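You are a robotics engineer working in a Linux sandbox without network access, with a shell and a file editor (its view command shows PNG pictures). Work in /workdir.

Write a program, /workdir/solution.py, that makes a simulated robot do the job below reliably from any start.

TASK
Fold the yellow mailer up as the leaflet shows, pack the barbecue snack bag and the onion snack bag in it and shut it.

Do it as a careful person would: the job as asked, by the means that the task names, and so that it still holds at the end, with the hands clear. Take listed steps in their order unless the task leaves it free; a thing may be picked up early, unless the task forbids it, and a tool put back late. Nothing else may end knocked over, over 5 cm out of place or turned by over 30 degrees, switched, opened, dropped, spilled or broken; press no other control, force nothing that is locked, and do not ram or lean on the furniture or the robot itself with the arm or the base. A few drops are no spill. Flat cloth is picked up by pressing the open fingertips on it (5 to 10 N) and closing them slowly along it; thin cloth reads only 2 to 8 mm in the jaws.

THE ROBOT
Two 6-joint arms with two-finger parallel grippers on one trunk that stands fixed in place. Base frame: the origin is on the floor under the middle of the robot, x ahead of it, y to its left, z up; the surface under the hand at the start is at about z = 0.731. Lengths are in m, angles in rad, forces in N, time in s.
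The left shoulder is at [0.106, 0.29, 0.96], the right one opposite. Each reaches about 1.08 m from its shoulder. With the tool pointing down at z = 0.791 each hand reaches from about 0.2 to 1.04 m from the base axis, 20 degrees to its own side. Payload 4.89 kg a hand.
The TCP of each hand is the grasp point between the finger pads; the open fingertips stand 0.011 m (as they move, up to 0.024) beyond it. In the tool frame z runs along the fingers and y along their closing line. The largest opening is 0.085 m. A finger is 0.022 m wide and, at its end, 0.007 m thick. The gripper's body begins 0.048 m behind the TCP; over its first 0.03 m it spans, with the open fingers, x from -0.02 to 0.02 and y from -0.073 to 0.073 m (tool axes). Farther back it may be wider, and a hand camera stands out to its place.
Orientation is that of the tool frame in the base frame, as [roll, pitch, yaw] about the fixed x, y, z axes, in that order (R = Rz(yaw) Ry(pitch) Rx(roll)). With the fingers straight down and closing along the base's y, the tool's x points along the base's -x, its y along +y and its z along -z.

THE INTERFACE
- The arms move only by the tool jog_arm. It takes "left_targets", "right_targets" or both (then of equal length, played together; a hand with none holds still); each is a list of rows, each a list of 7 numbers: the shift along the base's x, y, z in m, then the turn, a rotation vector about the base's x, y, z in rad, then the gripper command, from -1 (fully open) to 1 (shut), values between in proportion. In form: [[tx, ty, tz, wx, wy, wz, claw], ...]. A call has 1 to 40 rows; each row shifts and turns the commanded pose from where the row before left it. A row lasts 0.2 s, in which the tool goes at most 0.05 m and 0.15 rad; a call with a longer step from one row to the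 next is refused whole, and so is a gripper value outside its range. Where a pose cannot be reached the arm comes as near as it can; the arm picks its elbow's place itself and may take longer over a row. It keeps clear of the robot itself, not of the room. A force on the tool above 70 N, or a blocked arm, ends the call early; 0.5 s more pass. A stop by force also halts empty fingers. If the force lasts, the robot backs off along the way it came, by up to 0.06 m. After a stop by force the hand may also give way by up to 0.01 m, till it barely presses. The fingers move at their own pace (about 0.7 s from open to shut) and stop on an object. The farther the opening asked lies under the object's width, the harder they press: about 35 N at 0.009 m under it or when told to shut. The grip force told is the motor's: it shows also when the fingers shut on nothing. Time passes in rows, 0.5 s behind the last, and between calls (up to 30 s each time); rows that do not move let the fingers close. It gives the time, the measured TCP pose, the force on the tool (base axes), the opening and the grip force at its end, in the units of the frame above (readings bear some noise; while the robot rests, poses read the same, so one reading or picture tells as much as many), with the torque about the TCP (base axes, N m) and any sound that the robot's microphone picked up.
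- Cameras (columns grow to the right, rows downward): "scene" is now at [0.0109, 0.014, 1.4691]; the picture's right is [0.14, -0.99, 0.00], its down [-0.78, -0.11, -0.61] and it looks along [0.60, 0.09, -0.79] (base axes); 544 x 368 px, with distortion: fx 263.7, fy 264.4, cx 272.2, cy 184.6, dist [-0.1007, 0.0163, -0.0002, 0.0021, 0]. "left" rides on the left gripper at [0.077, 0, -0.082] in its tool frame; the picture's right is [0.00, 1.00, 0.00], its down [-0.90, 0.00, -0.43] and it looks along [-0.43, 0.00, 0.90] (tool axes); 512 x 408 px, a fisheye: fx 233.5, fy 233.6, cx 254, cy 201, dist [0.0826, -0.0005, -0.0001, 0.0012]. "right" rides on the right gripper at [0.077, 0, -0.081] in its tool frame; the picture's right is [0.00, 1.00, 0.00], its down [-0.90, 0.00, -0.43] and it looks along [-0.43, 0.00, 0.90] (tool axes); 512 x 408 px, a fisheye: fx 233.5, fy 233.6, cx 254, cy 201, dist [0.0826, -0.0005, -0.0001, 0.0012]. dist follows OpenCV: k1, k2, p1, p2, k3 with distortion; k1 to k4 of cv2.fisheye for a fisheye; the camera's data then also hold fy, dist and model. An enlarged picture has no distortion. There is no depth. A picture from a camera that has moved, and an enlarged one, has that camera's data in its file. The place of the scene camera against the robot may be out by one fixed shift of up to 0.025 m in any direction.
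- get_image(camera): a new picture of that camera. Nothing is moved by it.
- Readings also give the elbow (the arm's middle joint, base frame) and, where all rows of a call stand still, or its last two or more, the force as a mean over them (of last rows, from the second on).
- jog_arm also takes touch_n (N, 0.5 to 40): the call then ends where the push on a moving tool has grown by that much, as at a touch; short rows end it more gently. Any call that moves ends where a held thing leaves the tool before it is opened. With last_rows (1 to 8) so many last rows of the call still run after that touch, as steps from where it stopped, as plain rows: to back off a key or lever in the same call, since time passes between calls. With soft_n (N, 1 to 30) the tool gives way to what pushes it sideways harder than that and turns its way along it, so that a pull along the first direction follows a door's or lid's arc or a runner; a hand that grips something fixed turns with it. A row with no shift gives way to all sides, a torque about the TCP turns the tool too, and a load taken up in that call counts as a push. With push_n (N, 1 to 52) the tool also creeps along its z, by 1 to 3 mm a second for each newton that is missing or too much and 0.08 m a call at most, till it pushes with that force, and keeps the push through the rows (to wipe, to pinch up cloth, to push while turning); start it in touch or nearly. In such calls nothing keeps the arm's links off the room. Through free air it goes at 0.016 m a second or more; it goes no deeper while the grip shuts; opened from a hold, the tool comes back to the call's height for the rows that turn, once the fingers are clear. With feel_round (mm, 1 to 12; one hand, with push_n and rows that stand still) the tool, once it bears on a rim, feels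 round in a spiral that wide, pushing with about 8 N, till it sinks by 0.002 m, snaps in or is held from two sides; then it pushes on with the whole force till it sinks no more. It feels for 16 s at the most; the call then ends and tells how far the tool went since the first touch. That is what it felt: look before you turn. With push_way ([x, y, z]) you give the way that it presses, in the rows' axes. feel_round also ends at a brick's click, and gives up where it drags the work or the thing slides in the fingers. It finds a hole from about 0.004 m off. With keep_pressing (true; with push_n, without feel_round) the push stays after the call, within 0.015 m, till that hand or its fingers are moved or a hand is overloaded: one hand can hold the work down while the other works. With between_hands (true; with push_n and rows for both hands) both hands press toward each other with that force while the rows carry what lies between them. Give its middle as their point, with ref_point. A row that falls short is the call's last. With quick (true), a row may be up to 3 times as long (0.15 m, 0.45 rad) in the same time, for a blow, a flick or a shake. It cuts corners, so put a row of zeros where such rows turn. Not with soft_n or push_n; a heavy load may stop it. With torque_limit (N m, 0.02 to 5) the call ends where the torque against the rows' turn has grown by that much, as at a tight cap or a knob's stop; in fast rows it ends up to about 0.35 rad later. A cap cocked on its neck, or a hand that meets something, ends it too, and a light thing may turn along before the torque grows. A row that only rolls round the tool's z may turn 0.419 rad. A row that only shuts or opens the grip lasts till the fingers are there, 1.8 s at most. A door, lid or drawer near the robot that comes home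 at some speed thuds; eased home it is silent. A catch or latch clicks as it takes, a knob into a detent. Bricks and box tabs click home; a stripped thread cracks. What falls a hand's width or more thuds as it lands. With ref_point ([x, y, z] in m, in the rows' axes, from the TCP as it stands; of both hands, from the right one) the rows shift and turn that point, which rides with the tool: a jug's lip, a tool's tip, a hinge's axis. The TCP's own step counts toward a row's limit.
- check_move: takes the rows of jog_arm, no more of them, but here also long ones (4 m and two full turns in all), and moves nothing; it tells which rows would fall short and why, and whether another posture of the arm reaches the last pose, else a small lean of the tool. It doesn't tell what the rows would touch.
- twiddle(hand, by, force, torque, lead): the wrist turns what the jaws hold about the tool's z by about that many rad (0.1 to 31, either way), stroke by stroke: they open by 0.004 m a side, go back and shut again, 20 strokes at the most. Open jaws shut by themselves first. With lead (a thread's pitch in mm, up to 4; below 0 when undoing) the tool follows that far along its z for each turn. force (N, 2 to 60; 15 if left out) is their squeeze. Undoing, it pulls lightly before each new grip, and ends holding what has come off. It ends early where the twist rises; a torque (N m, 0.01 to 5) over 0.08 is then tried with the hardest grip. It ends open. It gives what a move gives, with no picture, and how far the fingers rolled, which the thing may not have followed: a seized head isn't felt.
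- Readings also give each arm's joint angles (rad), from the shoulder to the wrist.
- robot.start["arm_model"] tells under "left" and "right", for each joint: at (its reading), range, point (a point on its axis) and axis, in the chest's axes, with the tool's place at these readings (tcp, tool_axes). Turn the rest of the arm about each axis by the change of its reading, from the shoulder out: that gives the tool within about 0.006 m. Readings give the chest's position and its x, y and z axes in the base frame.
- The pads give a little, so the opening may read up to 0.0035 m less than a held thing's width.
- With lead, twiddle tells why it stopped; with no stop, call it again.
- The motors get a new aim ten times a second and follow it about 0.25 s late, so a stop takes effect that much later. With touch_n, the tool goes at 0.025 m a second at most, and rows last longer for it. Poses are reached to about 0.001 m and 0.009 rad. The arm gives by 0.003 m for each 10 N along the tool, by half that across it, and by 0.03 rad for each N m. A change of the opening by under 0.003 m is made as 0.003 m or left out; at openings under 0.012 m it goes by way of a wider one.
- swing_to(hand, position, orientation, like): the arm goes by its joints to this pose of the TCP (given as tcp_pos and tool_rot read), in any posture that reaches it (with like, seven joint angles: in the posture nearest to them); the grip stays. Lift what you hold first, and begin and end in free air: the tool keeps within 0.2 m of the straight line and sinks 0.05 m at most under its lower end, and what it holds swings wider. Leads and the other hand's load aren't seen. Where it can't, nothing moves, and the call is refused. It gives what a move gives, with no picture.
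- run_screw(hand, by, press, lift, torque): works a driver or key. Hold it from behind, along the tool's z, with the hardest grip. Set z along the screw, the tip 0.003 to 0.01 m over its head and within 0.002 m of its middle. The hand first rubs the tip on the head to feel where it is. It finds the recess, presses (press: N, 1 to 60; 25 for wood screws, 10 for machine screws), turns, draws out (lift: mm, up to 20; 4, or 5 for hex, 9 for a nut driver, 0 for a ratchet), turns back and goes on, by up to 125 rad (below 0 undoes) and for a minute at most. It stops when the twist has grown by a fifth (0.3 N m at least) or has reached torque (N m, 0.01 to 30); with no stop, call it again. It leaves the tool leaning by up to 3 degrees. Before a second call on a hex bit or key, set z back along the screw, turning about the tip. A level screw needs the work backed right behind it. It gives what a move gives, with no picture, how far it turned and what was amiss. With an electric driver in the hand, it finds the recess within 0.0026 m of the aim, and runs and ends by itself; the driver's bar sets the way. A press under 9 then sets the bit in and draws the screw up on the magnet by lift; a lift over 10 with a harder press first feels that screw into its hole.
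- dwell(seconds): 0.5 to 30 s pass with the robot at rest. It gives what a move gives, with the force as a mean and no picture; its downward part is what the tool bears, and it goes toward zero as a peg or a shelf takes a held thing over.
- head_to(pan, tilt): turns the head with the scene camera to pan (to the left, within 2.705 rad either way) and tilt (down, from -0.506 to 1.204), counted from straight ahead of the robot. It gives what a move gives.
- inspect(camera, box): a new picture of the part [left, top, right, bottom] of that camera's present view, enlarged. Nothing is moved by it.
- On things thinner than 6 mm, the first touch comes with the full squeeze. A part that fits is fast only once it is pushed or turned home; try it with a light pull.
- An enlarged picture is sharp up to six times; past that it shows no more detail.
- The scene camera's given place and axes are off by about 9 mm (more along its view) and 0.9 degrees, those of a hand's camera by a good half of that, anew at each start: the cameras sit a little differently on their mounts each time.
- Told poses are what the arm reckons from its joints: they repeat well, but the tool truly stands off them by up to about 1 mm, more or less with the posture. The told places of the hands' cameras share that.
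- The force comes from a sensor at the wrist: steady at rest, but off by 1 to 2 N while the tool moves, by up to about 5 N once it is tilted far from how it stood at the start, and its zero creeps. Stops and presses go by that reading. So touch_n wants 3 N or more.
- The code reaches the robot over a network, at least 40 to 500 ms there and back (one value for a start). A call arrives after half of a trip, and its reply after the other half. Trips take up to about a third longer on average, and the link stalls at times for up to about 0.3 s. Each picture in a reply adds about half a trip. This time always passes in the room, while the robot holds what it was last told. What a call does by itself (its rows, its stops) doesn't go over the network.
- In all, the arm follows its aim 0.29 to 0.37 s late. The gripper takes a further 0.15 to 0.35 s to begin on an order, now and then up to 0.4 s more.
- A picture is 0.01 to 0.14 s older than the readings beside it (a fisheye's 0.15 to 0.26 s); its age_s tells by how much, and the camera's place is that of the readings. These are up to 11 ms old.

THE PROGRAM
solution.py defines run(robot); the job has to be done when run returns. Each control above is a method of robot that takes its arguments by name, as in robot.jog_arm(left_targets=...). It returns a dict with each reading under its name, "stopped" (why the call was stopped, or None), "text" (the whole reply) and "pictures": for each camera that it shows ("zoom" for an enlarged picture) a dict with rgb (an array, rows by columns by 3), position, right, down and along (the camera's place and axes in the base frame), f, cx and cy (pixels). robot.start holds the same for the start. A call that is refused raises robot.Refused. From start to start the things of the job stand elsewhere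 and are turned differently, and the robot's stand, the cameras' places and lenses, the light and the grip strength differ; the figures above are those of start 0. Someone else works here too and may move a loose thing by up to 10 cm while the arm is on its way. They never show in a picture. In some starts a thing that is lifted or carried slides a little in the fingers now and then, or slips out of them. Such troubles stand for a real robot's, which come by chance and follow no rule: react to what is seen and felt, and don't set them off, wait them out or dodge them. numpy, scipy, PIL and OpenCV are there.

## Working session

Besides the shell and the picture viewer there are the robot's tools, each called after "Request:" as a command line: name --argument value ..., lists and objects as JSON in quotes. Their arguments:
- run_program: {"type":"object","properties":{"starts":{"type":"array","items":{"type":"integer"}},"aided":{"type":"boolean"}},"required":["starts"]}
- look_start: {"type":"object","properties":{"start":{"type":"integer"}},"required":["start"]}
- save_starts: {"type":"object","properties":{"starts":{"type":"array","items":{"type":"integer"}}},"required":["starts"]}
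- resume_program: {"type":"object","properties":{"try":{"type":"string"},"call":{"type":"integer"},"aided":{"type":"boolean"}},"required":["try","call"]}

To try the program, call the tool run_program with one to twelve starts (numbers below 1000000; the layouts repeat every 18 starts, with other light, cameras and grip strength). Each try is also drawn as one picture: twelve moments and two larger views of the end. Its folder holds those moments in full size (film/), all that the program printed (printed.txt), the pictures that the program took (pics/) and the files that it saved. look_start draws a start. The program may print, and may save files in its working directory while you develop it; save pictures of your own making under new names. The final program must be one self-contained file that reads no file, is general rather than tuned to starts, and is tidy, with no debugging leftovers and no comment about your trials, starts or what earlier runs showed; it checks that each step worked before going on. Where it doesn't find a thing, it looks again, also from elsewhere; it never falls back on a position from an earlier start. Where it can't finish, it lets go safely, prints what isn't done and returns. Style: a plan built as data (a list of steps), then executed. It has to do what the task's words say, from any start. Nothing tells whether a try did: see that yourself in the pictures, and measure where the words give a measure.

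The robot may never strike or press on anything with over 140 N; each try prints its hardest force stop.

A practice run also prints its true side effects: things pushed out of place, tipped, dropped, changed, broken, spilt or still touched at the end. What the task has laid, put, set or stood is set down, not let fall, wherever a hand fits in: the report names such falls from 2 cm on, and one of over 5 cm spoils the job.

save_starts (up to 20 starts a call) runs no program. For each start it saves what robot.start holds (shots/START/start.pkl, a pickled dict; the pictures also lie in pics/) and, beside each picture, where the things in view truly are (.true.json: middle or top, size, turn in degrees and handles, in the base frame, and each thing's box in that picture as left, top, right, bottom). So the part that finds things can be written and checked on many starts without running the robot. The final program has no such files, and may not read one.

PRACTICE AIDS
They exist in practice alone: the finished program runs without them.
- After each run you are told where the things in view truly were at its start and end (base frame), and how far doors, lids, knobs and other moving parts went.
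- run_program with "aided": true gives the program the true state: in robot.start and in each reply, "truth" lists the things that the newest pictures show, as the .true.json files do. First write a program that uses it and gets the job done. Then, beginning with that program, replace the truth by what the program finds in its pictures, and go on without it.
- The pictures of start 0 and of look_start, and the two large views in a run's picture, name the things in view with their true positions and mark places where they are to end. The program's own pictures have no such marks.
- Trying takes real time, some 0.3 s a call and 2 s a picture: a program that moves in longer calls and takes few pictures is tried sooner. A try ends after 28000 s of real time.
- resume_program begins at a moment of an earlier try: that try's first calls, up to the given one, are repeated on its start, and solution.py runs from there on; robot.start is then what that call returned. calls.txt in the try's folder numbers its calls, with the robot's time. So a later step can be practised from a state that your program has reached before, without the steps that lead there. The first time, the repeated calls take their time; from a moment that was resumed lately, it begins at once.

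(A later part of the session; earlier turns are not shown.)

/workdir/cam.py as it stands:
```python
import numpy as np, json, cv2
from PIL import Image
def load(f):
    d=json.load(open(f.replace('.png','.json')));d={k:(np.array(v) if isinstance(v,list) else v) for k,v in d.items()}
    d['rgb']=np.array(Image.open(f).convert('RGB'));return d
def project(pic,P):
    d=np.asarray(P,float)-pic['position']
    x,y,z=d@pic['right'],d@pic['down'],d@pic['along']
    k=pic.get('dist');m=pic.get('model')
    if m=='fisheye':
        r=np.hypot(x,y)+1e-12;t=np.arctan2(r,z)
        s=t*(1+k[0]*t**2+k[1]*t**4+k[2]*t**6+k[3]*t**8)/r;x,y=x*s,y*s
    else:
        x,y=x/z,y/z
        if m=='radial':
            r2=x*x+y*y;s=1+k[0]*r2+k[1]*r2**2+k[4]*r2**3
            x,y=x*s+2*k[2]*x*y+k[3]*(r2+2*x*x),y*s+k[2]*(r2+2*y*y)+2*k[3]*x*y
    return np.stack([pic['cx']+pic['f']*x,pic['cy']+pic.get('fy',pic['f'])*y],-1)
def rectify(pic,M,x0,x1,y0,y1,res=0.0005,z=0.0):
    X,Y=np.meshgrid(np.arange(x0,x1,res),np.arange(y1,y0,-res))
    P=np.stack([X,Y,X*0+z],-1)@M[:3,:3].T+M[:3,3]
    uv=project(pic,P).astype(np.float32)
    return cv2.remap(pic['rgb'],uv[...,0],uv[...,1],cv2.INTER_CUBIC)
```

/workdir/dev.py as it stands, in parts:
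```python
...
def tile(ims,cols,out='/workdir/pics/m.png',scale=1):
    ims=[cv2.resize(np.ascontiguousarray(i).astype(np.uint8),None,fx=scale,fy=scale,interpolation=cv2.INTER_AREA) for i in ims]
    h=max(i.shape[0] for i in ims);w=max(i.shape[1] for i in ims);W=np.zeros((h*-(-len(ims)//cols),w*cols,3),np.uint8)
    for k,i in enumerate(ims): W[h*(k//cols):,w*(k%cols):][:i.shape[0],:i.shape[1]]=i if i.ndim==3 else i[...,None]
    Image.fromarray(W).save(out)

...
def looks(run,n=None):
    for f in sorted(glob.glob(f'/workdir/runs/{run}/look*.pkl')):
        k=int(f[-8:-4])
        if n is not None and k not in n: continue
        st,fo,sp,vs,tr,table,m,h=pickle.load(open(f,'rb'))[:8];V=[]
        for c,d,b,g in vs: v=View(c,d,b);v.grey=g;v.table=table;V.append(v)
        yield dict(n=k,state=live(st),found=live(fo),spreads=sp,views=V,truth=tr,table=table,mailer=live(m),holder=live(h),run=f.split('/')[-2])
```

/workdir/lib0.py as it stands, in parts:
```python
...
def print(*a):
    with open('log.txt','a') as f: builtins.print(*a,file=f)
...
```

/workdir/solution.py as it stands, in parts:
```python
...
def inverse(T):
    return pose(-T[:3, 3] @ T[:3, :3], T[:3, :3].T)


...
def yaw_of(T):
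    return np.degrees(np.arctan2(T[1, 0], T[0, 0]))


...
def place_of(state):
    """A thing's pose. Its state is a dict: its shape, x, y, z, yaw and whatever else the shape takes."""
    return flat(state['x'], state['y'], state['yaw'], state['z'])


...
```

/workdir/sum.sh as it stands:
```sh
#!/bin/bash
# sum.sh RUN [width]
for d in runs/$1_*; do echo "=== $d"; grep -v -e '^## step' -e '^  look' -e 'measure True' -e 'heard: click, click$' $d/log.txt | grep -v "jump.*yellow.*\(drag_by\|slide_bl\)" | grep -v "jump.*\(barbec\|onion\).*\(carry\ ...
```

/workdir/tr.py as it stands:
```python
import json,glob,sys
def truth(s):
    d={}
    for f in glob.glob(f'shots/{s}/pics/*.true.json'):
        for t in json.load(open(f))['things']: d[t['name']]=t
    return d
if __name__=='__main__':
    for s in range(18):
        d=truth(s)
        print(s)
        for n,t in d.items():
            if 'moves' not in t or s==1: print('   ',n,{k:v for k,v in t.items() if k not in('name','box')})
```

Request:
run_program --starts '[18,21,25,27,29,30]' --aided true

```text
start 18: the program ran to its end; ended at 745 s after 366 calls; force stops 0; side effects: none; picture: runs/050_start18/film.png
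truly, at the start (base frame, m): yellow mailer middle [0.519, 0.26, 0.731], turned -25.0 degrees; barbecue snack bag middle [0.618, -0.052, 0.797], turned 11.0 degrees; yellow mailer inside top [0.521, 0.264, 0.732], turned -25.0 degrees; onion snack bag middle [0.605, 0.013, 0.797], turned 11.0 degrees; wooden bag holder middle [0.611, -0.02, 0.754], turned 11.0 degrees; bag spout middle [0.735, -0.199, 0.763], turned -86.0 degrees; spacer sleeve middle [0.795, -0.265, 0.797], turned -86.0 degrees; yellow mailer back wall middle [0.558, 0.344, 0.731], turned to -0.0 degrees (shut 90.0, open 0.0); yellow mailer left back ear middle [0.459, 0.388, 0.731], turned to 0.0 degrees (shut 90.0, open 0.0); yellow mailer right front ear middle [0.58, 0.133, 0.731], turned to -0.0 degrees (shut 90.0, open 0.0); yellow mailer lid middle [0.597, 0.426, 0.731], turned to 0.0 degrees (shut 90.0, open 0.0); yellow mailer left lid wing middle [0.502, 0.471, 0.731], turned to 0.0 degrees (shut 90.0, open 0.0); yellow mailer left outer wall middle [0.409, 0.312, 0.731], turned to -0.0 degrees (shut 90.0, open 0.0); yellow mailer left wall top middle [0.374, 0.328, 0.731], turned to -0.0 degrees (shut 90.0, open 0.0); yellow mailer right back ear middle [0.656, 0.296, 0.731], turned to 0.0 degrees (shut 90.0, open 0.0); yellow mailer right inner wall middle [0.699, 0.177, 0.731], turned to 0.0 degrees (shut 90.0, open 0.0)
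truly, at the end (base frame, m): wooden bag holder middle [0.611, -0.02, 0.754], turned 11.0 degrees; yellow mailer left wall top middle [0.536, 0.322, 0.803], turned to 88.5 degrees (shut 90.0, open 0.0); yellow mailer left lid wing middle [0.535, 0.317, 0.774], turned to 89.2 degrees (shut 90.0, open 0.0); yellow mailer left outer wall middle [0.537, 0.324, 0.767], turned to 89.6 degrees (shut 90.0, open 0.0); yellow mailer left inner wall middle [0.536, 0.32, 0.768], turned to 90.9 degrees (shut 90.0, open 0.0); yellow mailer right wall top middle [0.482, 0.164, 0.803], turned to 88.4 degrees (shut 90.0, open 0.0); bag spout middle [0.735, -0.199, 0.763], turned -86.0 degrees; yellow mailer right outer wall middle [0.481, 0.162, 0.767], turned to 89.6 degrees (shut 90.0, open 0.0); yellow mailer front wall middle [0.456, 0.261, 0.766], turned to 89.3 degrees (shut 90.0, open 0.0); yellow mailer right lid wing middle [0.484, 0.169, 0.774], turned to 89.4 degrees (shut 90.0, open 0.0); yellow mailer tuck flap middle [0.458, 0.261, 0.766], turned to 88.6 degrees (shut 90.0, open 0.0); yellow mailer right inner wall middle [0.483, 0.167, 0.768], turned to 91.0 degrees (shut 90.0, open 0.0); yellow mailer lid middle [0.509, 0.243, 0.801], turned to 91.0 degrees (shut 90.0, open 0.0); yellow mailer right front ear middle [0.452, 0.174, 0.765], turned to 89.5 degrees (shut 90.0, open 0.0); spacer sleeve middle [0.795, -0.265, 0.797], turned -86.0 degrees; yellow mailer back wall middle [0.562, 0.225, 0.767], turned to 91.1 degrees (shut 90.0, open 0.0)
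truly, parts that move: yellow mailer back wall turns from 90 (shut) to 0 (open) degrees: -0 at the start, -0 to 146.3 on the way, 91.1 at the end; yellow mailer left back ear turns from 90 (shut) to 0 (open) degrees: 0 at the start, -11.8 to 151.8 on the way, 89.5 at the end; yellow mailer right front ear turns from 90 (shut) to 0 (open) degrees: -0 at the start, -27.7 to 144.9 on the way, 89.5 at the end; yellow mailer lid turns from 90 (shut) to 0 (open) degrees: 0 at the start, 0 to 91 on the way, 91 at the end; yellow mailer left lid wing turns from 90 (shut) to 0 (open) degrees: 0 at the start, -0.4 to 159.4 on the way, 89.2 at the end; yellow mailer left outer wall turns from 90 (shut) to 0 (open) degrees: -0 at the start, -0 to 90.3 on the way, 89.6 at the end; yellow mailer left wall top turns from 90 (shut) to 0 (open) degrees: -0 at the start, -0 to 104.1 on the way, 88.5 at the end; yellow mailer right back ear turns from 90 (shut) to 0 (open) degrees: 0 at the start, -11.8 to 146.9 on the way, 89.5 at the end
The mailer is folded up, packed and shut.

start 21: the program ran to its end; ended at 731 s after 343 calls; force stops 0; side effects: none; picture: runs/050_start21/film.png
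truly, at the start (base frame, m): yellow mailer middle [0.582, 0.17, 0.738], turned -153.0 degrees; barbecue snack bag middle [0.436, -0.122, 0.803], turned -88.0 degrees; yellow mailer inside top [0.584, 0.166, 0.739], turned -153.0 degrees; onion snack bag middle [0.502, -0.12, 0.803], turned -88.0 degrees; yellow mailer front wall middle [0.541, 0.252, 0.738], turned to 0.0 degrees (shut 90.0, open 0.0); yellow mailer left front ear middle [0.638, 0.3, 0.738], turned to -0.0 degrees (shut 90.0, open 0.0); yellow mailer right front ear middle [0.445, 0.201, 0.738], turned to -0.0 degrees (shut 90.0, open 0.0); yellow mailer left outer wall middle [0.691, 0.226, 0.738], turned to -0.0 degrees (shut 90.0, open 0.0); yellow mailer right outer wall middle [0.474, 0.115, 0.738], turned to -0.0 degrees (shut 90.0, open 0.0); yellow mailer left wall top middle [0.725, 0.243, 0.738], turned to 0.0 degrees (shut 90.0, open 0.0); yellow mailer back wall middle [0.624, 0.088, 0.738], turned to -0.0 degrees (shut 90.0, open 0.0); yellow mailer right wall top middle [0.44, 0.097, 0.738], turned to 0.0 degrees (shut 90.0, open 0.0); yellow mailer left inner wall middle [0.759, 0.26, 0.738], turned to 0.0 degrees (shut 90.0, open 0.0); yellow mailer left back ear middle [0.72, 0.139, 0.738], turned to 0.0 degrees (shut 90.0, open 0.0); bag spout middle [0.615, -0.321, 0.77], turned -103.0 degrees; yellow mailer right back ear middle [0.527, 0.04, 0.738], turned to 0.0 degrees (shut 90.0, open 0.0)
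truly, at the end (base frame, m): yellow mailer middle [0.533, 0.361, 0.738], turned -77.0 degrees; barbecue snack bag middle [0.436, -0.122, 0.803], turned -88.0 degrees; yellow mailer inside top [0.537, 0.362, 0.739], turned -77.0 degrees; onion snack bag middle [0.502, -0.12, 0.803], turned -88.0 degrees; yellow mailer left lid wing middle [0.564, 0.475, 0.865], turned to -0.1 degrees (shut 90.0, open 0.0); yellow mailer tuck flap middle [0.587, 0.373, 0.952], turned to 0.9 degrees (shut 90.0, open 0.0); wooden bag holder middle [0.469, -0.121, 0.761], turned -88.0 degrees; yellow mailer left wall top middle [0.514, 0.442, 0.81], turned to 90.0 degrees (shut 90.0, open 0.0); yellow mailer lid middle [0.587, 0.373, 0.865], turned to -0.3 degrees (shut 90.0, open 0.0); yellow mailer left outer wall middle [0.514, 0.444, 0.774], turned to 89.7 degrees (shut 90.0, open 0.0); yellow mailer left inner wall middle [0.515, 0.44, 0.774], turned to 90.3 degrees (shut 90.0, open 0.0); bag spout middle [0.615, -0.321, 0.77], turned -103.0 degrees; yellow mailer back wall middle [0.588, 0.373, 0.774], turned to 90.3 degrees (shut 90.0, open 0.0); spacer sleeve middle [0.653, -0.401, 0.804], turned -103.0 degrees; yellow mailer front wall middle [0.478, 0.348, 0.773], turned to 89.4 degrees (shut 90.0, open 0.0); ring arm middle [0.547, -0.508, 0.745], turned -13.0 degrees
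truly, parts that move: yellow mailer front wall turns from 90 (shut) to 0 (open) degrees: 0 at the start, 0 to 151.2 on the way, 89.4 at the end; yellow mailer left front ear turns from 90 (shut) to 0 (open) degrees: -0 at the start, -30.5 to 148.6 on the way, 89.5 at the end; yellow mailer right front ear turns from 90 (shut) to 0 (open) degrees: -0 at the start, -30.5 to 145.6 on the way, 89.5 at the end; yellow mailer left outer wall turns from 90 (shut) to 0 (open) degrees: -0 at the start, -0 to 90.3 on the way, 89.7 at the end; yellow mailer right outer wall turns from 90 (shut) to 0 (open) degrees: -0 at the start, -0 to 90.3 on the way, 89.6 at the end; yellow mailer left wall top turns from 90 (shut) to 0 (open) degrees: 0 at the start, 0 to 103.9 on the way, 90 at the end; yellow mailer back wall turns from 90 (shut) to 0 (open) degrees: -0 at the start, -0 to 148.2 on the way, 90.3 at the end; yellow mailer right wall top turns from 90 (shut) to 0 (open) degrees: 0 at the start, 0 to 104 on the way, 89.2 at the end
roll the left side wall in and lock it: the card has not come to its angle
roll the left side wall in and lock it: the tabs did not click home
roll the left side wall in and lock it: the card has not come to its angle
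roll the left side wall in and lock it: the tabs did not click home
Not done: roll the left side wall in and lock it; pack the barbecue snack bag; pack the onion snack bag; fold the right wing in; fold the tuck flap over; fold the left wing in; shut the lid

start 25: the program ran to its end; ended at 777 s after 376 calls; force stops 0; side effects: none; picture: runs/050_start25/film.png
truly, at the start (base frame, m): yellow mailer middle [0.51, 0.191, 0.725], turned -106.0 degrees; barbecue snack bag middle [0.51, -0.145, 0.791], turned 85.0 degrees; yellow mailer inside top [0.514, 0.19, 0.726], turned -106.0 degrees; onion snack bag middle [0.444, -0.14, 0.791], turned 85.0 degrees; yellow mailer left outer wall middle [0.544, 0.308, 0.725], turned to -0.0 degrees (shut 90.0, open 0.0); wooden bag holder middle [0.477, -0.143, 0.748], turned 85.0 degrees; yellow mailer left back ear middle [0.627, 0.27, 0.725], turned to 0.0 degrees (shut 90.0, open 0.0); yellow mailer left wall top middle [0.555, 0.345, 0.725], turned to 0.0 degrees (shut 90.0, open 0.0); yellow mailer back wall middle [0.598, 0.165, 0.725], turned to -0.0 degrees (shut 90.0, open 0.0); yellow mailer left front ear middle [0.454, 0.321, 0.725], turned to -0.0 degrees (shut 90.0, open 0.0); yellow mailer left inner wall middle [0.566, 0.381, 0.725], turned to 0.0 degrees (shut 90.0, open 0.0); yellow mailer front wall middle [0.422, 0.217, 0.725], turned to 0.0 degrees (shut 90.0, open 0.0); yellow mailer left lid wing middle [0.715, 0.24, 0.725], turned to 0.0 degrees (shut 90.0, open 0.0); yellow mailer lid middle [0.685, 0.14, 0.725], turned to -0.0 degrees (shut 90.0, open 0.0); yellow mailer right inner wall middle [0.454, 0.001, 0.725], turned to 0.0 degrees (shut 90.0, open 0.0);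 bag spout middle [0.672, -0.33, 0.757], turned -95.0 degrees
truly, at the end (base frame, m): yellow mailer middle [0.523, 0.218, 0.725], turned -112.0 degrees; wooden bag holder middle [0.477, -0.143, 0.748], turned 85.0 degrees; yellow mailer left wall top middle [0.554, 0.295, 0.797], turned to 88.5 degrees (shut 90.0, open 0.0); yellow mailer left lid wing middle [0.551, 0.29, 0.771], turned to 89.2 degrees (shut 90.0, open 0.0); yellow mailer left outer wall middle [0.555, 0.298, 0.761], turned to 89.6 degrees (shut 90.0, open 0.0); yellow mailer left inner wall middle [0.553, 0.293, 0.762], turned to 90.9 degrees (shut 90.0, open 0.0); bag spout middle [0.672, -0.33, 0.757], turned -95.0 degrees; yellow mailer lid middle [0.523, 0.218, 0.798], turned to 88.2 degrees (shut 90.0, open 0.0); yellow mailer tuck flap middle [0.473, 0.238, 0.765], turned to 91.4 degrees (shut 90.0, open 0.0); yellow mailer front wall middle [0.471, 0.239, 0.761], turned to 89.3 degrees (shut 90.0, open 0.0); yellow mailer right wall top middle [0.492, 0.14, 0.797], turned to 88.6 degrees (shut 90.0, open 0.0); yellow mailer back wall middle [0.575, 0.197, 0.761], turned to 91.0 degrees (shut 90.0, open 0.0); yellow mailer right outer wall middle [0.492, 0.138, 0.761], turned to 89.6 degrees (shut 90.0, open 0.0); spacer sleeve middle [0.721, -0.405, 0.791], turned -95.0 degrees; yellow mailer right lid wing middle [0.494, 0.146, 0.77], turned to 90.2 degrees (shut 90.0, open 0.0); yellow mailer right inner wall middle [0.493, 0.143, 0.762], turned to 90.8 degrees (shut 90.0, open 0.0)
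truly, parts that move: yellow mailer left outer wall turns from 90 (shut) to 0 (open) degrees: -0 at the start, -0 to 90.3 on the way, 89.6 at the end; yellow mailer left back ear turns from 90 (shut) to 0 (open) degrees: 0 at the start, -10.6 to 155.5 on the way, 89.5 at the end; yellow mailer left wall top turns from 90 (shut) to 0 (open) degrees: 0 at the start, 0 to 104 on the way, 88.5 at the end; yellow mailer back wall turns from 90 (shut) to 0 (open) degrees: -0 at the start, -0 to 145.8 on the way, 91 at the end; yellow mailer left front ear turns from 90 (shut) to 0 (open) degrees: -0 at the start, -27.7 to 150.3 on the way, 89.5 at the end; yellow mailer left inner wall turns from 90 (shut) to 0 (open) degrees: 0 at the start, 0 to 101.7 on the way, 90.9 at the end; yellow mailer front wall turns from 90 (shut) to 0 (open) degrees: 0 at the start, 0 to 150.4 on the way, 89.3 at the end; yellow mailer left lid wing turns from 90 (shut) to 0 (open) degrees: 0 at the start, -0.6 to 158.8 on the way, 89.2 at the end
The mailer is folded up, packed and shut.

start 27: the program ran to its end; ended at 778 s after 375 calls; force stops 0; side effects: none; picture: runs/050_start27/film.png
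truly, at the start (base frame, m): yellow mailer middle [0.711, 0.075, 0.725], turned -128.0 degrees; barbecue snack bag middle [0.726, -0.293, 0.791], turned 33.0 degrees; yellow mailer inside top [0.715, 0.072, 0.726], turned -128.0 degrees; onion snack bag middle [0.689, -0.238, 0.791], turned 33.0 degrees; yellow mailer left front ear middle [0.706, 0.216, 0.725], turned to -0.0 degrees (shut 90.0, open 0.0); yellow mailer left outer wall middle [0.786, 0.171, 0.725], turned to -0.0 degrees (shut 90.0, open 0.0); yellow mailer left wall top middle [0.81, 0.201, 0.725], turned to 0.0 degrees (shut 90.0, open 0.0); yellow mailer left inner wall middle [0.833, 0.231, 0.725], turned to 0.0 degrees (shut 90.0, open 0.0); yellow mailer front wall middle [0.639, 0.131, 0.725], turned to 0.0 degrees (shut 90.0, open 0.0); yellow mailer left back ear middle [0.849, 0.105, 0.725], turned to 0.0 degrees (shut 90.0, open 0.0); wooden bag holder middle [0.708, -0.265, 0.748], turned 33.0 degrees; yellow mailer right front ear middle [0.574, 0.044, 0.725], turned to -0.0 degrees (shut 90.0, open 0.0); yellow mailer back wall middle [0.784, 0.018, 0.725], turned to -0.0 degrees (shut 90.0, open 0.0); bag spout middle [0.79, -0.463, 0.757], turned -102.0 degrees; yellow mailer right outer wall middle [0.637, -0.022, 0.725], turned to -0.0 degrees (shut 90.0, open 0.0); yellow mailer left lid wing middle [0.92, 0.045, 0.725], turned to 0.0 degrees (shut 90.0, open 0.0)
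truly, at the end (base frame, m): yellow mailer middle [0.664, 0.113, 0.725], turned -102.0 degrees; wooden bag holder middle [0.708, -0.265, 0.748], turned 33.0 degrees; yellow mailer left wall top middle [0.681, 0.195, 0.797], turned to 89.1 degrees (shut 90.0, open 0.0); yellow mailer left outer wall middle [0.682, 0.197, 0.761], turned to 89.6 degrees (shut 90.0, open 0.0); yellow mailer left lid wing middle [0.681, 0.189, 0.768], turned to 89.2 degrees (shut 90.0, open 0.0); yellow mailer left front ear middle [0.651, 0.201, 0.76], turned to 89.5 degrees (shut 90.0, open 0.0); yellow mailer left inner wall middle [0.681, 0.192, 0.762], turned to 90.3 degrees (shut 90.0, open 0.0); yellow mailer lid middle [0.664, 0.113, 0.795], turned to 91.0 degrees (shut 90.0, open 0.0); yellow mailer right wall top middle [0.647, 0.031, 0.797], turned to 88.4 degrees (shut 90.0, open 0.0); bag spout middle [0.79, -0.463, 0.757], turned -102.0 degrees; yellow mailer front wall middle [0.609, 0.124, 0.761], turned to 89.3 degrees (shut 90.0, open 0.0); yellow mailer tuck flap middle [0.611, 0.124, 0.76], turned to 88.7 degrees (shut 90.0, open 0.0); yellow mailer back wall middle [0.719, 0.101, 0.761], turned to 91.0 degrees (shut 90.0, open 0.0); yellow mailer right outer wall middle [0.647, 0.028, 0.761], turned to 89.6 degrees (shut 90.0, open 0.0); yellow mailer right lid wing middle [0.649, 0.037, 0.768], turned to 90.3 degrees (shut 90.0, open 0.0); yellow mailer right front ear middle [0.617, 0.037, 0.76], turned to 89.5 degrees (shut 90.0, open 0.0)
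truly, parts that move: yellow mailer left front ear turns from 90 (shut) to 0 (open) degrees: -0 at the start, -27.7 to 149.3 on the way, 89.5 at the end; yellow mailer left outer wall turns from 90 (shut) to 0 (open) degrees: -0 at the start, -0 to 90.3 on the way, 89.6 at the end; yellow mailer left wall top turns from 90 (shut) to 0 (open) degrees: 0 at the start, 0 to 104.1 on the way, 89.1 at the end; yellow mailer left inner wall turns from 90 (shut) to 0 (open) degrees: 0 at the start, 0 to 94.8 on the way, 90.3 at the end; yellow mailer front wall turns from 90 (shut) to 0 (open) degrees: 0 at the start, 0 to 150.1 on the way, 89.3 at the end; yellow mailer left back ear turns from 90 (shut) to 0 (open) degrees: 0 at the start, -14.2 to 152.1 on the way, 89.5 at the end; yellow mailer right front ear turns from 90 (shut) to 0 (open) degrees: -0 at the start, -27.7 to 146.6 on the way, 89.5 at the end; yellow mailer back wall turns from 90 (shut) to 0 (open) degrees: -0 at the start, -0 to 147.5 on the way, 91 at the end
The mailer is folded up, packed and shut.

start 29: the program ran to its end; ended at 797 s after 361 calls; force stops 0; side effects: none; picture: runs/050_start29/film.png
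truly, at the start (base frame, m): yellow mailer middle [0.587, 0.275, 0.74], turned -106.0 degrees; barbecue snack bag middle [0.64, -0.125, 0.806], turned 136.0 degrees; yellow mailer inside top [0.59, 0.274, 0.741], turned -106.0 degrees; onion snack bag middle [0.594, -0.173, 0.806], turned 136.0 degrees; yellow mailer left back ear middle [0.704, 0.353, 0.74], turned to 0.0 degrees (shut 90.0, open 0.0); yellow mailer left outer wall middle [0.621, 0.392, 0.74], turned to -0.0 degrees (shut 90.0, open 0.0); yellow mailer left lid wing middle [0.792, 0.323, 0.74], turned to 0.0 degrees (shut 90.0, open 0.0); yellow mailer left wall top middle [0.632, 0.428, 0.74], turned to 0.0 degrees (shut 90.0, open 0.0); yellow mailer left inner wall middle [0.643, 0.465, 0.74], turned to 0.0 degrees (shut 90.0, open 0.0); yellow mailer back wall middle [0.675, 0.249, 0.74], turned to -0.0 degrees (shut 90.0, open 0.0); yellow mailer lid middle [0.762, 0.223, 0.74], turned to -0.0 degrees (shut 90.0, open 0.0); yellow mailer left front ear middle [0.531, 0.404, 0.74], turned to -0.0 degrees (shut 90.0, open 0.0); wooden bag holder middle [0.617, -0.149, 0.763], turned 136.0 degrees; bag spout middle [0.809, -0.27, 0.772], turned -83.0 degrees; yellow mailer front wall middle [0.499, 0.301, 0.74], turned to 0.0 degrees (shut 90.0, open 0.0); yellow mailer tuck flap middle [0.846, 0.198, 0.74], turned to -0.0 degrees (shut 90.0, open 0.0)
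truly, at the end (base frame, m): wooden bag holder middle [0.617, -0.149, 0.763], turned 136.0 degrees; yellow mailer left wall top middle [0.536, 0.312, 0.812], turned to 88.6 degrees (shut 90.0, open 0.0); yellow mailer right wall top middle [0.47, 0.158, 0.812], turned to 88.9 degrees (shut 90.0, open 0.0); yellow mailer left lid wing middle [0.534, 0.307, 0.783], turned to 89.2 degrees (shut 90.0, open 0.0); yellow mailer left outer wall middle [0.537, 0.314, 0.776], turned to 89.6 degrees (shut 90.0, open 0.0); yellow mailer left inner wall middle [0.534, 0.31, 0.777], turned to 90.8 degrees (shut 90.0, open 0.0); yellow mailer right outer wall middle [0.469, 0.156, 0.776], turned to 89.6 degrees (shut 90.0, open 0.0); yellow mailer right lid wing middle [0.473, 0.164, 0.783], turned to 90.5 degrees (shut 90.0, open 0.0); yellow mailer right inner wall middle [0.471, 0.161, 0.777], turned to 90.5 degrees (shut 90.0, open 0.0); yellow mailer front wall middle [0.451, 0.258, 0.776], turned to 89.3 degrees (shut 90.0, open 0.0); yellow mailer lid middle [0.502, 0.235, 0.81], turned to 91.1 degrees (shut 90.0, open 0.0); yellow mailer right front ear middle [0.441, 0.171, 0.775], turned to 89.5 degrees (shut 90.0, open 0.0); yellow mailer tuck flap middle [0.453, 0.257, 0.775], turned to 88.6 degrees (shut 90.0, open 0.0); yellow mailer back wall middle [0.554, 0.214, 0.776], turned to 91.1 degrees (shut 90.0, open 0.0); bag spout middle [0.809, -0.27, 0.772], turned -83.0 degrees
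truly, parts that move: yellow mailer left back ear turns from 90 (shut) to 0 (open) degrees: 0 at the start, -13.1 to 152.2 on the way, 89.5 at the end; yellow mailer left outer wall turns from 90 (shut) to 0 (open) degrees: -0 at the start, -0 to 90.3 on the way, 89.6 at the end; yellow mailer left lid wing turns from 90 (shut) to 0 (open) degrees: 0 at the start, -0.1 to 156.9 on the way, 89.2 at the end; yellow mailer left wall top turns from 90 (shut) to 0 (open) degrees: 0 at the start, 0 to 104.1 on the way, 88.6 at the end; yellow mailer left inner wall turns from 90 (shut) to 0 (open) degrees: 0 at the start, 0 to 95.7 on the way, 90.8 at the end; yellow mailer back wall turns from 90 (shut) to 0 (open) degrees: -0 at the start, -0 to 146.9 on the way, 91.1 at the end; yellow mailer lid turns from 90 (shut) to 0 (open) degrees: -0 at the start, -0 to 91.1 on the way, 91.1 at the end; yellow mailer left front ear turns from 90 (shut) to 0 (open) degrees: -0 at the start, -27.7 to 149 on the way, 89.5 at the end
The mailer is folded up, packed and shut.

start 30: the program ran to its end; ended at 791 s after 405 calls; force stops 0; side effects: none; picture: runs/050_start30/film.png
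truly, at the start (base frame, m): yellow mailer middle [0.679, -0.007, 0.729], turned -142.0 degrees; barbecue snack bag middle [0.609, -0.357, 0.795], turned 64.0 degrees; yellow mailer inside top [0.681, -0.011, 0.73], turned -142.0 degrees; onion snack bag middle [0.55, -0.328, 0.795], turned 64.0 degrees; yellow mailer front wall middle [0.623, 0.065, 0.729], turned to 0.0 degrees (shut 90.0, open 0.0); yellow mailer left front ear middle [0.709, 0.13, 0.729], turned to -0.0 degrees (shut 90.0, open 0.0); wooden bag holder middle [0.579, -0.342, 0.752], turned 64.0 degrees; yellow mailer right front ear middle [0.538, -0.002, 0.729], turned to -0.0 degrees (shut 90.0, open 0.0); bag spout middle [0.716, -0.564, 0.761], turned -103.0 degrees; yellow mailer left outer wall middle [0.775, 0.067, 0.729], turned to -0.0 degrees (shut 90.0, open 0.0); yellow mailer left wall top middle [0.806, 0.091, 0.729], turned to 0.0 degrees (shut 90.0, open 0.0); yellow mailer right lid wing middle [0.708, -0.216, 0.729], turned to 0.0 degrees (shut 90.0, open 0.0); yellow mailer left inner wall middle [0.836, 0.114, 0.729], turned to 0.0 degrees (shut 90.0, open 0.0); spacer sleeve middle [0.754, -0.645, 0.795], turned -103.0 degrees; yellow mailer right outer wall middle [0.582, -0.082, 0.729], turned to -0.0 degrees (shut 90.0, open 0.0); yellow mailer right back ear middle [0.648, -0.145, 0.729], turned to 0.0 degrees (shut 90.0, open 0.0)
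truly, at the end (base frame, m): yellow mailer middle [0.645, 0.168, 0.729], turned -89.0 degrees; wooden bag holder middle [0.579, -0.342, 0.752], turned 64.0 degrees; yellow mailer left wall top middle [0.643, 0.252, 0.801], turned to 88.2 degrees (shut 90.0, open 0.0); yellow mailer left outer wall middle [0.643, 0.254, 0.765], turned to 89.6 degrees (shut 90.0, open 0.0); yellow mailer left lid wing middle [0.644, 0.246, 0.772], turned to 89.2 degrees (shut 90.0, open 0.0); yellow mailer left inner wall middle [0.644, 0.249, 0.766], turned to 91.2 degrees (shut 90.0, open 0.0); yellow mailer left front ear middle [0.612, 0.251, 0.764], turned to 89.5 degrees (shut 90.0, open 0.0); yellow mailer lid middle [0.645, 0.168, 0.799], turned to 90.8 degrees (shut 90.0, open 0.0); yellow mailer back wall middle [0.7, 0.169, 0.765], turned to 91.1 degrees (shut 90.0, open 0.0); yellow mailer tuck flap middle [0.591, 0.167, 0.764], turned to 88.8 degrees (shut 90.0, open 0.0); yellow mailer front wall middle [0.589, 0.167, 0.765], turned to 89.3 degrees (shut 90.0, open 0.0); bag spout middle [0.716, -0.564, 0.761], turned -103.0 degrees; yellow mailer right wall top middle [0.647, 0.084, 0.801], turned to 88.8 degrees (shut 90.0, open 0.0); yellow mailer right lid wing middle [0.647, 0.091, 0.772], turned to 91.0 degrees (shut 90.0, open 0.0); yellow mailer right front ear middle [0.615, 0.084, 0.764], turned to 89.5 degrees (shut 90.0, open 0.0); yellow mailer right inner wall middle [0.647, 0.087, 0.766], turned to 90.6 degrees (shut 90.0, open 0.0)
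truly, parts that move: yellow mailer front wall turns from 90 (shut) to 0 (open) degrees: 0 at the start, 0 to 151.2 on the way, 89.3 at the end; yellow mailer left front ear turns from 90 (shut) to 0 (open) degrees: -0 at the start, -30.4 to 147.9 on the way, 89.5 at the end; yellow mailer right front ear turns from 90 (shut) to 0 (open) degrees: -0 at the start, -30.4 to 145.4 on the way, 89.5 at the end; yellow mailer left outer wall turns from 90 (shut) to 0 (open) degrees: -0 at the start, -0 to 90.3 on the way, 89.6 at the end; yellow mailer left wall top turns from 90 (shut) to 0 (open) degrees: 0 at the start, 0 to 104.2 on the way, 88.2 at the end; yellow mailer right lid wing turns from 90 (shut) to 0 (open) degrees: 0 at the start, -0.2 to 155.1 on the way, 91 at the end; yellow mailer left inner wall turns from 90 (shut) to 0 (open) degrees: 0 at the start, 0 to 105.5 on the way, 91.2 at the end; yellow mailer right outer wall turns from 90 (shut) to 0 (open) degrees: -0 at the start, -0 to 90.3 on the way, 89.6 at the end
raise the front wall: the mailer does not come to its place
The mailer is folded up, packed and shut.
```

```bash
cd /workdir && sed -i 's#| cut -c1-${2:-220}#| grep -v "jump.*yellow.* [0-9] ..perform., .fold_and_lock" | cut -c1-${2:-220}#' sum.sh; ./sum.sh 050
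```

```text
=== runs/050_start18
END t=745 back=91 front=89 LbackE=90 LfrontE=90 Linner=91 Lwing=89 Louter=90 Ltop=88 lid=91 RbackE=90 RfrontE=90 Rinner=91 Rwing=89 Router=90 Rtop=88 flap=89
BAGS ('bar', array([20., -6., 15.]), 89, 90) ('oni', array([-30.,  -5.,  29.]), 89, 68)
=== runs/050_start21
  measure False Louter=90/89.6 Ltop=65/89.4 Linner=103/90.0
TROUBLE 250 the card has not come to its angle ['fold_and_lock', 'fold']
  measure False Louter=90/89.6 Ltop=72/89.4 Linner=113/90.0
TROUBLE 278 the tabs did not click home ['fold_and_lock']
  measure False Louter=90/89.7 Ltop=72/89.7 Linner=113/90.6
  measure False Louter=90/89.7 Ltop=65/89.9 Linner=120/90.5
TROUBLE 307 the card has not come to its angle ['fold_and_lock', 'fold']
TROUBLE 337 the tabs did not click home ['fold_and_lock']
END t=730 back=90 front=89 LbackE=90 LfrontE=90 Linner=90 Louter=90 Ltop=90 RbackE=90 RfrontE=90 Rinner=90 Router=90 Rtop=89
BAGS ('bar', array([ 449., -203.,   66.]), -11, 0) ('oni', array([ 462., -138.,   66.]), -11, 0)
=== runs/050_start25
     > 202 F [1.2, 2.5] w 0.0021 0.0071 stopped in row 1 (right hand): the held thing left the tool; the commanded pose is now the measured one
END t=776 back=91 front=89 LbackE=90 LfrontE=90 Linner=91 Lwing=89 Louter=90 Ltop=88 lid=88 RbackE=90 RfrontE=90 Rinner=91 Rwing=90 Router=90 Rtop=89 flap=91
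BAGS ('bar', array([19., -5., 15.]), -90, 90) ('oni', array([-30.,  -1.,  29.]), -90, 68)
=== runs/050_start27
     > 190 F [5.7, 1.4] w 0.002 0.0073 stopped in row 12 (right hand): the held thing left the tool; the commanded pose is now the measured one
END t=777 back=91 front=89 LbackE=90 LfrontE=90 Linner=90 Lwing=89 Louter=90 Ltop=89 lid=91 RbackE=90 RfrontE=90 Rinner=91 Rwing=90 Router=90 Rtop=88 flap=89
BAGS ('bar', array([ 20., -10.,  15.]), -90, 90) ('oni', array([-30.,  -7.,  29.]), -90, 68)
=== runs/050_start29
     > 79 F [22.1, 3.8] w 0.0517 0.0
     > 228 F [3.4, 2.3] w 0.0065 0.0019 stopped in row 12 (left hand): the held thing left the tool; the commanded pose is now the measured one
END t=795 back=91 front=89 LbackE=90 LfrontE=90 Linner=91 Lwing=89 Louter=90 Ltop=89 lid=91 RbackE=90 RfrontE=90 Rinner=90 Rwing=90 Router=90 Rtop=89 flap=89
BAGS ('bar', array([21., -4., 15.]), -90, 90) ('oni', array([-30.,  -6.,  29.]), -90, 69)
=== runs/050_start30
TROUBLE 72 the mailer does not come to its place ['bring']
  measure False front=-1/None LfrontE=0/0.0 RfrontE=0/0.0
     > 293 F [1.4, 0.6] w 0.036 0.0184 stopped in row 3 (right hand): the held thing left the tool; the commanded pose is now the measured one
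     > 316 F [1.7, 0.5] w 0.036 0.0212 stopped in row 3 (right hand): the held thing left the tool; the commanded pose is now the measured one
END t=791 back=91 front=89 LbackE=90 LfrontE=90 Linner=91 Lwing=89 Louter=90 Ltop=88 lid=91 RbackE=90 RfrontE=90 Rinner=91 Rwing=91 Router=90 Rtop=89 flap=89
BAGS ('bar', array([19., -9., 15.]), 89, 91) ('oni', array([-30., -10.,  29.]), 89, 67)
```

```bash
cd /workdir && sed -n 1,30p runs/050_start30/log.txt | cut -c1-170; grep -h "heard" runs/050*/log.txt | cut -c1-100; grep -c slide_blank runs/050*/log.txt; tail -6 runs/050_start25/log.txt | cut -c1-150; grep -h "look.*mailer" runs/050*/log.txt | sed 's/.*err //' | awk '{print $3}' | sort -n | uniq -c | tr '\n' ' '
```

```text
## step 0 find the mailer and the bags call 0 t=0
  look 24 t=41 holder  202/240 moved 10.8 err 3.2 -0.3 0.4 yaw -0.4 ('lean', -1)=-4 ('lean', 1)=0
## step 1 raise the front wall call 25 t=45
  look 27 t=48 mailer  248/248 moved 0.4 err 0.5 -0.8 0.4 yaw -0.4 
     jump 31 yellow [-0.05   0.023  0.   ] to [0.629, 0.016, 0.729] -116.0 0 ['perform', 'perform', 'bring', 'slide_blank']
  look 34 t=62 mailer  328/328 moved 46.7 err 0.1 -0.6 0.4 yaw -0.5 
  look 36 t=64 mailer  225/225 moved 0.2 err 0.2 -0.5 0.4 yaw -0.5 
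  look 43 t=75 mailer  311/311 moved 17.1 err 1.0 -0.7 0.4 yaw 0.0 
  look 45 t=78 mailer  203/204 moved 0.3 err 1.2 -0.5 0.4 yaw 0.0 
  look 52 t=87 mailer  311/311 moved 13.0 err 0.5 -0.0 0.4 yaw -0.2 
  look 54 t=90 mailer  204/204 moved 0.3 err 0.7 0.2 0.4 yaw -0.2 
  look 61 t=99 mailer  311/311 moved 11.9 err 0.8 -1.0 0.4 yaw 0.0 
  look 63 t=102 mailer  201/202 moved 0.2 err 0.9 -0.8 0.4 yaw 0.0 
  look 72 t=114 mailer  308/308 moved 11.8 err 0.6 -0.8 0.4 yaw -0.1 
TROUBLE 72 the mailer does not come to its place ['bring']
  look 77 t=117 mailer  314/314 299/299 264/264 moved 0.2 err 0.4 -0.8 0.4 yaw -0.1 front=-1 | 
  measure False front=-1/None LfrontE=0/0.0 RfrontE=0/0.0
## step 1 raise the front wall call 77 t=117
  look 79 t=126 mailer  274/274 moved 0.4 err 0.8 -0.8 0.4 yaw -0.1 
  look 84 t=134 mailer  242/245 moved 0.4 err 0.7 -1.2 0.4 yaw -0.0 
  look 95 t=157 mailer  237/237 274/277 269/270 moved 5.5 err -0.2 -0.0 0.4 yaw 0.1 front=87 | front=89 LfrontE=-14 RfrontE=-14
  measure True front=87/88.7 LfrontE=-12/-13.8 RfrontE=-13/-13.8
## step 2 raise the back wall call 96 t=166
  look 98 t=170 mailer  309/312 moved 1.2 err 0.4 -0.7 0.4 yaw 0.3 
     jump 101 yellow [0.096 0.16  0.   ] to [0.716, 0.169, 0.729] 133.0 0 ['perform', 'perform', 'bring', 'drag_by_wall']
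  look 105 t=188 mailer  272/272 moved 3.2 err 0.8 -1.2 0.4 yaw -0.1 
  look 107 t=191 mailer  261/261 moved 0.3 err 1.0 -1.1 0.4 yaw -0.1 
  look 112 t=198 mailer  215/216 moved 0.3 err 1.1 -1.3 0.4 yaw -0.1 
  look 122 t=226 mailer  225/227 165/194 230/234 moved 2.3 err -0.6 -0.4 0.4 yaw 0.1 front=84 back=86 | back=85 front=85 LfrontE=-14 RbackE=-4 RfrontE=-14
  measure True back=86/85.1
     > 195 F [0.5, 7.0] w 0.0021 0.0 heard: click, click
     > 229 F [10.1, 1.1] w 0.0 0.0021 heard: click, click
     > 211 F [1.6, 10.5] w 0.0019 0.0 heard: click, click
     > 243 F [12.0, 2.4] w 0.0 0.0019 heard: click, click
     > 207 F [1.0, 7.4] w 0.0021 0.0 heard: click, click
     > 240 F [7.5, 2.3] w 0.0 0.0021 heard: click, click
     > 196 F [4.2, 7.0] w 0.002 0.0 heard: click, click
     > 236 F [6.7, 2.7] w 0.0 0.002 heard: click, click
     > 203 F [3.9, 12.2] w 0.0019 0.0 heard: click, click
     > 234 F [12.1, 2.2] w 0.0 0.0019 heard: click, click
     > 236 F [6.8, 6.1] w 0.002 0.0 heard: click, click
     > 267 F [9.4, 2.3] w 0.0 0.002 heard: click, click
runs/050_start18/log.txt:1
runs/050_start21/log.txt:2
runs/050_start25/log.txt:1
runs/050_start27/log.txt:1
runs/050_start29/log.txt:2
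runs/050_start30/log.txt:1
  look 358 t=741 mailer  182/182 moved 0.7 err 1.1 -1.2 0.1 yaw 0.0 back=91
  look 363 t=749 mailer  191/191 moved 0.6 err 0.9 -1.3 0.1 yaw 0.2 back=91
  look 372 t=768 mailer  134/134 227/227 258/261 moved 1.2 err 0.4 -1.2 0.1 yaw -0.1 front=89 back=92 | front=89 LfrontE=90 Linner=91 Lwing=89 Louter=
  measure True lid=86/88.2 flap=89/91.4
END t=776 back=91 front=89 LbackE=90 LfrontE=90 Linner=91 Lwing=89 Louter=90 Ltop=88 lid=88 RbackE=90 RfrontE=90 Rinner=91 Rwing=90 Router=90 Rtop=89 
BAGS ('bar', array([19., -5., 15.]), -90, 90) ('oni', array([-30.,  -1.,  29.]), -90, 68)
     50 -0.4      50 -0.0      52 0.1      48 0.3     111 0.4 
```

```bash
cd /workdir && ls old; for d in runs/00[1-9]_* runs/01[0-4]_*; do echo "== $d $(head -c 0 $d/printed.txt) $(grep -n -i -m3 'drag\|slide' $d/solution.py | cut -c1-140 | tr '\n' ' ')"; done; cat > t6.py <<'EOF'
exec(open('dev.py').read())
ims=[]
for L in looks('050_start30',[27,34,36,43,45,52,54,61,63,72]):
    G=inverse(L['table'])@place_of(L['found']);H=inverse(L['table'])@place_of(L['state']);print(L['n'],G[:2,3],round(yaw_of(G),1),'exp',H[:2,3],round(yaw_of(H),1))
    if L['n'] in(27,36,54): ims.append(L['views'][0].rgb)
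tile(ims,3)
EOF
python3 t6.py
```

```text
a1.py
a2.py
close.py
d1.py
d2.py
d2_old.py
d3.py
e1.py
e2.py
e3.py
e4.py
e5.py
e6.py
e7.py
g.py
g2.py
g3.py
g4.py
g5.py
lib0.py
t1.py
t2.py
t3.py
t4.py
== runs/002_start4  
== runs/003_start17  93:    b.move(left=pose([0,0.03,0])@b.cmd['left'],v=0.05,hold=2);b.st('left','drag',M) 
== runs/004_start17  
== runs/005_start17  
== runs/006_start17  
== runs/007_start17  
== runs/008_start17  
== runs/009_start17  
== runs/010_start17  
== runs/011_start13  
== runs/012_start13  
== runs/013_start13  
== runs/014_start13  
27 [0.005  0.1662] -39.1 exp [0.0053 0.1659] -39.1
34 [-0.006   0.1118] -13.2 exp [0.0029 0.095 ] 0.0
36 [-0.0061  0.1119] -13.2 exp [-0.006   0.1118] -13.2
43 [0.002  0.1043] -3.7 exp [0.0029 0.095 ] 0.0
45 [0.0018 0.1045] -3.7 exp [0.002  0.1043] -3.7
52 [0.003 0.102] -2.9 exp [0.0029 0.095 ] 0.0
54 [0.0027 0.1021] -2.9 exp [0.003 0.102] -2.9
61 [0.0031 0.1013] -2.7 exp [0.0029 0.095 ] 0.0
63 [0.0029 0.1014] -2.7 exp [0.0031 0.1013] -2.7
72 [0.0029 0.101 ] -2.8 exp [0.0029 0.095 ] 0.0
```

View /workdir/pics/m.png

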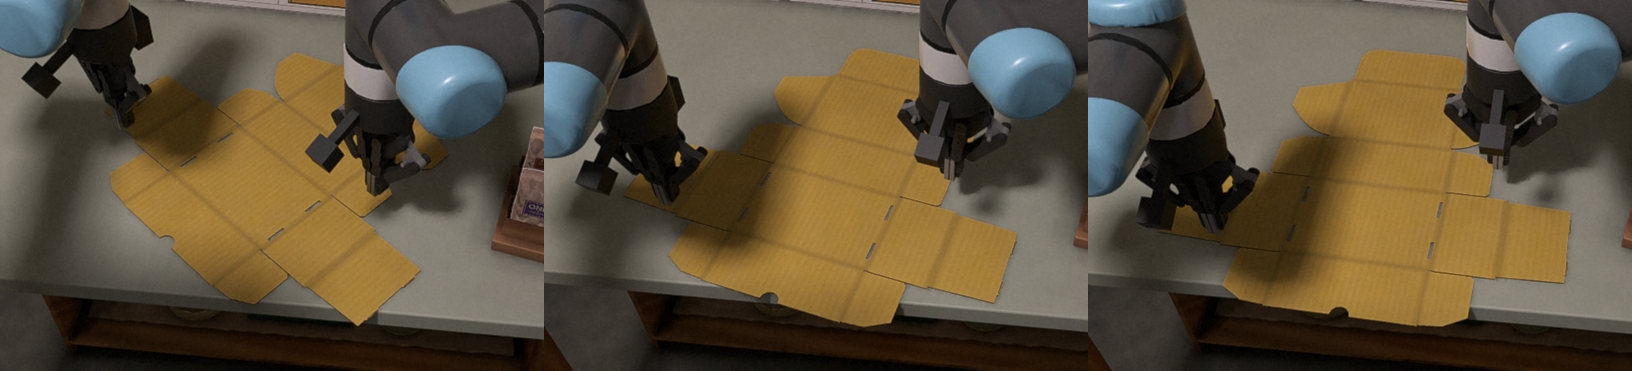

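```bash
cd /workdir && sed -n 86,96p runs/003_start17/solution.py | cut -c1-220; head -c 1500 runs/003_start17/printed.txt; ls runs/003_start17
```

```text
    r=b.move(left=M@tip([0,0,-0.01],[0,0,-1],[0,-1,0]),touch_n=4,v=0.01)
    print(r['text']);b.st('left','touch',M)
    b.move(left=b.cmd['left'],hold=2);b.st('left','rest',M)
    b.move(left=pose([0,0,-0.001])@b.cmd['left'],hold=2);b.st('left','-1',M)
    b.move(left=pose([0,0,-0.001])@b.cmd['left'],hold=2);b.st('left','-2',M)
    b.move(left=b.cmd['left'],hold=2);b.st('left','rest',M)
    b.pic();b.ang()
    b.move(left=pose([0,0.03,0])@b.cmd['left'],v=0.05,hold=2);b.st('left','drag',M)
    b.pic();b.ang()
    print(time.time()-t)
<class 'list'>
   > ["left joints allow a turn about the tool's z of: [2.967, -2.967]"]
1.2224674224853516 dict_keys(['stopped', 'text', 'clock', 'left_tcp_pos', 'left_tool_rot', 'left_force', 'left_moment', 'left_width', 'left_gripper_force', 'left_joint angles', 'left_elbow', 'right_tcp_pos', 'right_tool_rot', 'right_force', 'right_moment', 'right_width', 'right_gripper_force', 'right_joint angles', 'right_elbow', "left joints allow a turn about the tool's z of", 'chest position', 'chest axes', 'head pan, tilt', 'truth', 'pictures']) dict_keys([]) clock: 1.6
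left_tcp_pos: [0.656, 0.2221, 0.9733]
left_tool_rot: [3.136, -0.444, 3.108]
left_force: [0.7, 0.7, 0.6]
left_moment: [-0.11, 0.05, 0.06]
left_width: 0.0851
left_gripper_force: 0.1
left_joint angles: [0.096, 0.602, 0.0, 1.162, 1.321, 1.55, 0.058]
left_elbow: [0.2991, 0.3898, 1.31]
right_tcp_pos: [0.6038, -0.1963, 1.0464]
right_tool_rot: [-3.141, -0.002, 3.142]
right_force: [-0.9, -0.2, -0.4]
right_moment: [0.01, -0.1, -0.01]
right_width: 0.0851
right_gripper_force: 0.0
right_joint angles: [0.161, 0.215, 0.0, 1.58, 1.792, 1.571, 0.161]
right_elbow: [0.148, -0.3989, 1.3751]
left joints allow a turn about the tool's z of: [2.967, -2.967]
chest position: [0.0001, -0.0002, 0.9601]
chest axes: [[1.0, -0.0002, -0.0001], [0.0002, 1.0, 0.0001], [0.0001, -0.0001, 1.0]]
head pan, tilt: [0.056, 0.925]
   > ["left joints allow a turn about the tool's z of: [2.967, -2.967]"]
   > ["left joints allow a turn about the tool's z of: [3.14calls.txt
film
film.png
pics
printed.txt
solution.py
```

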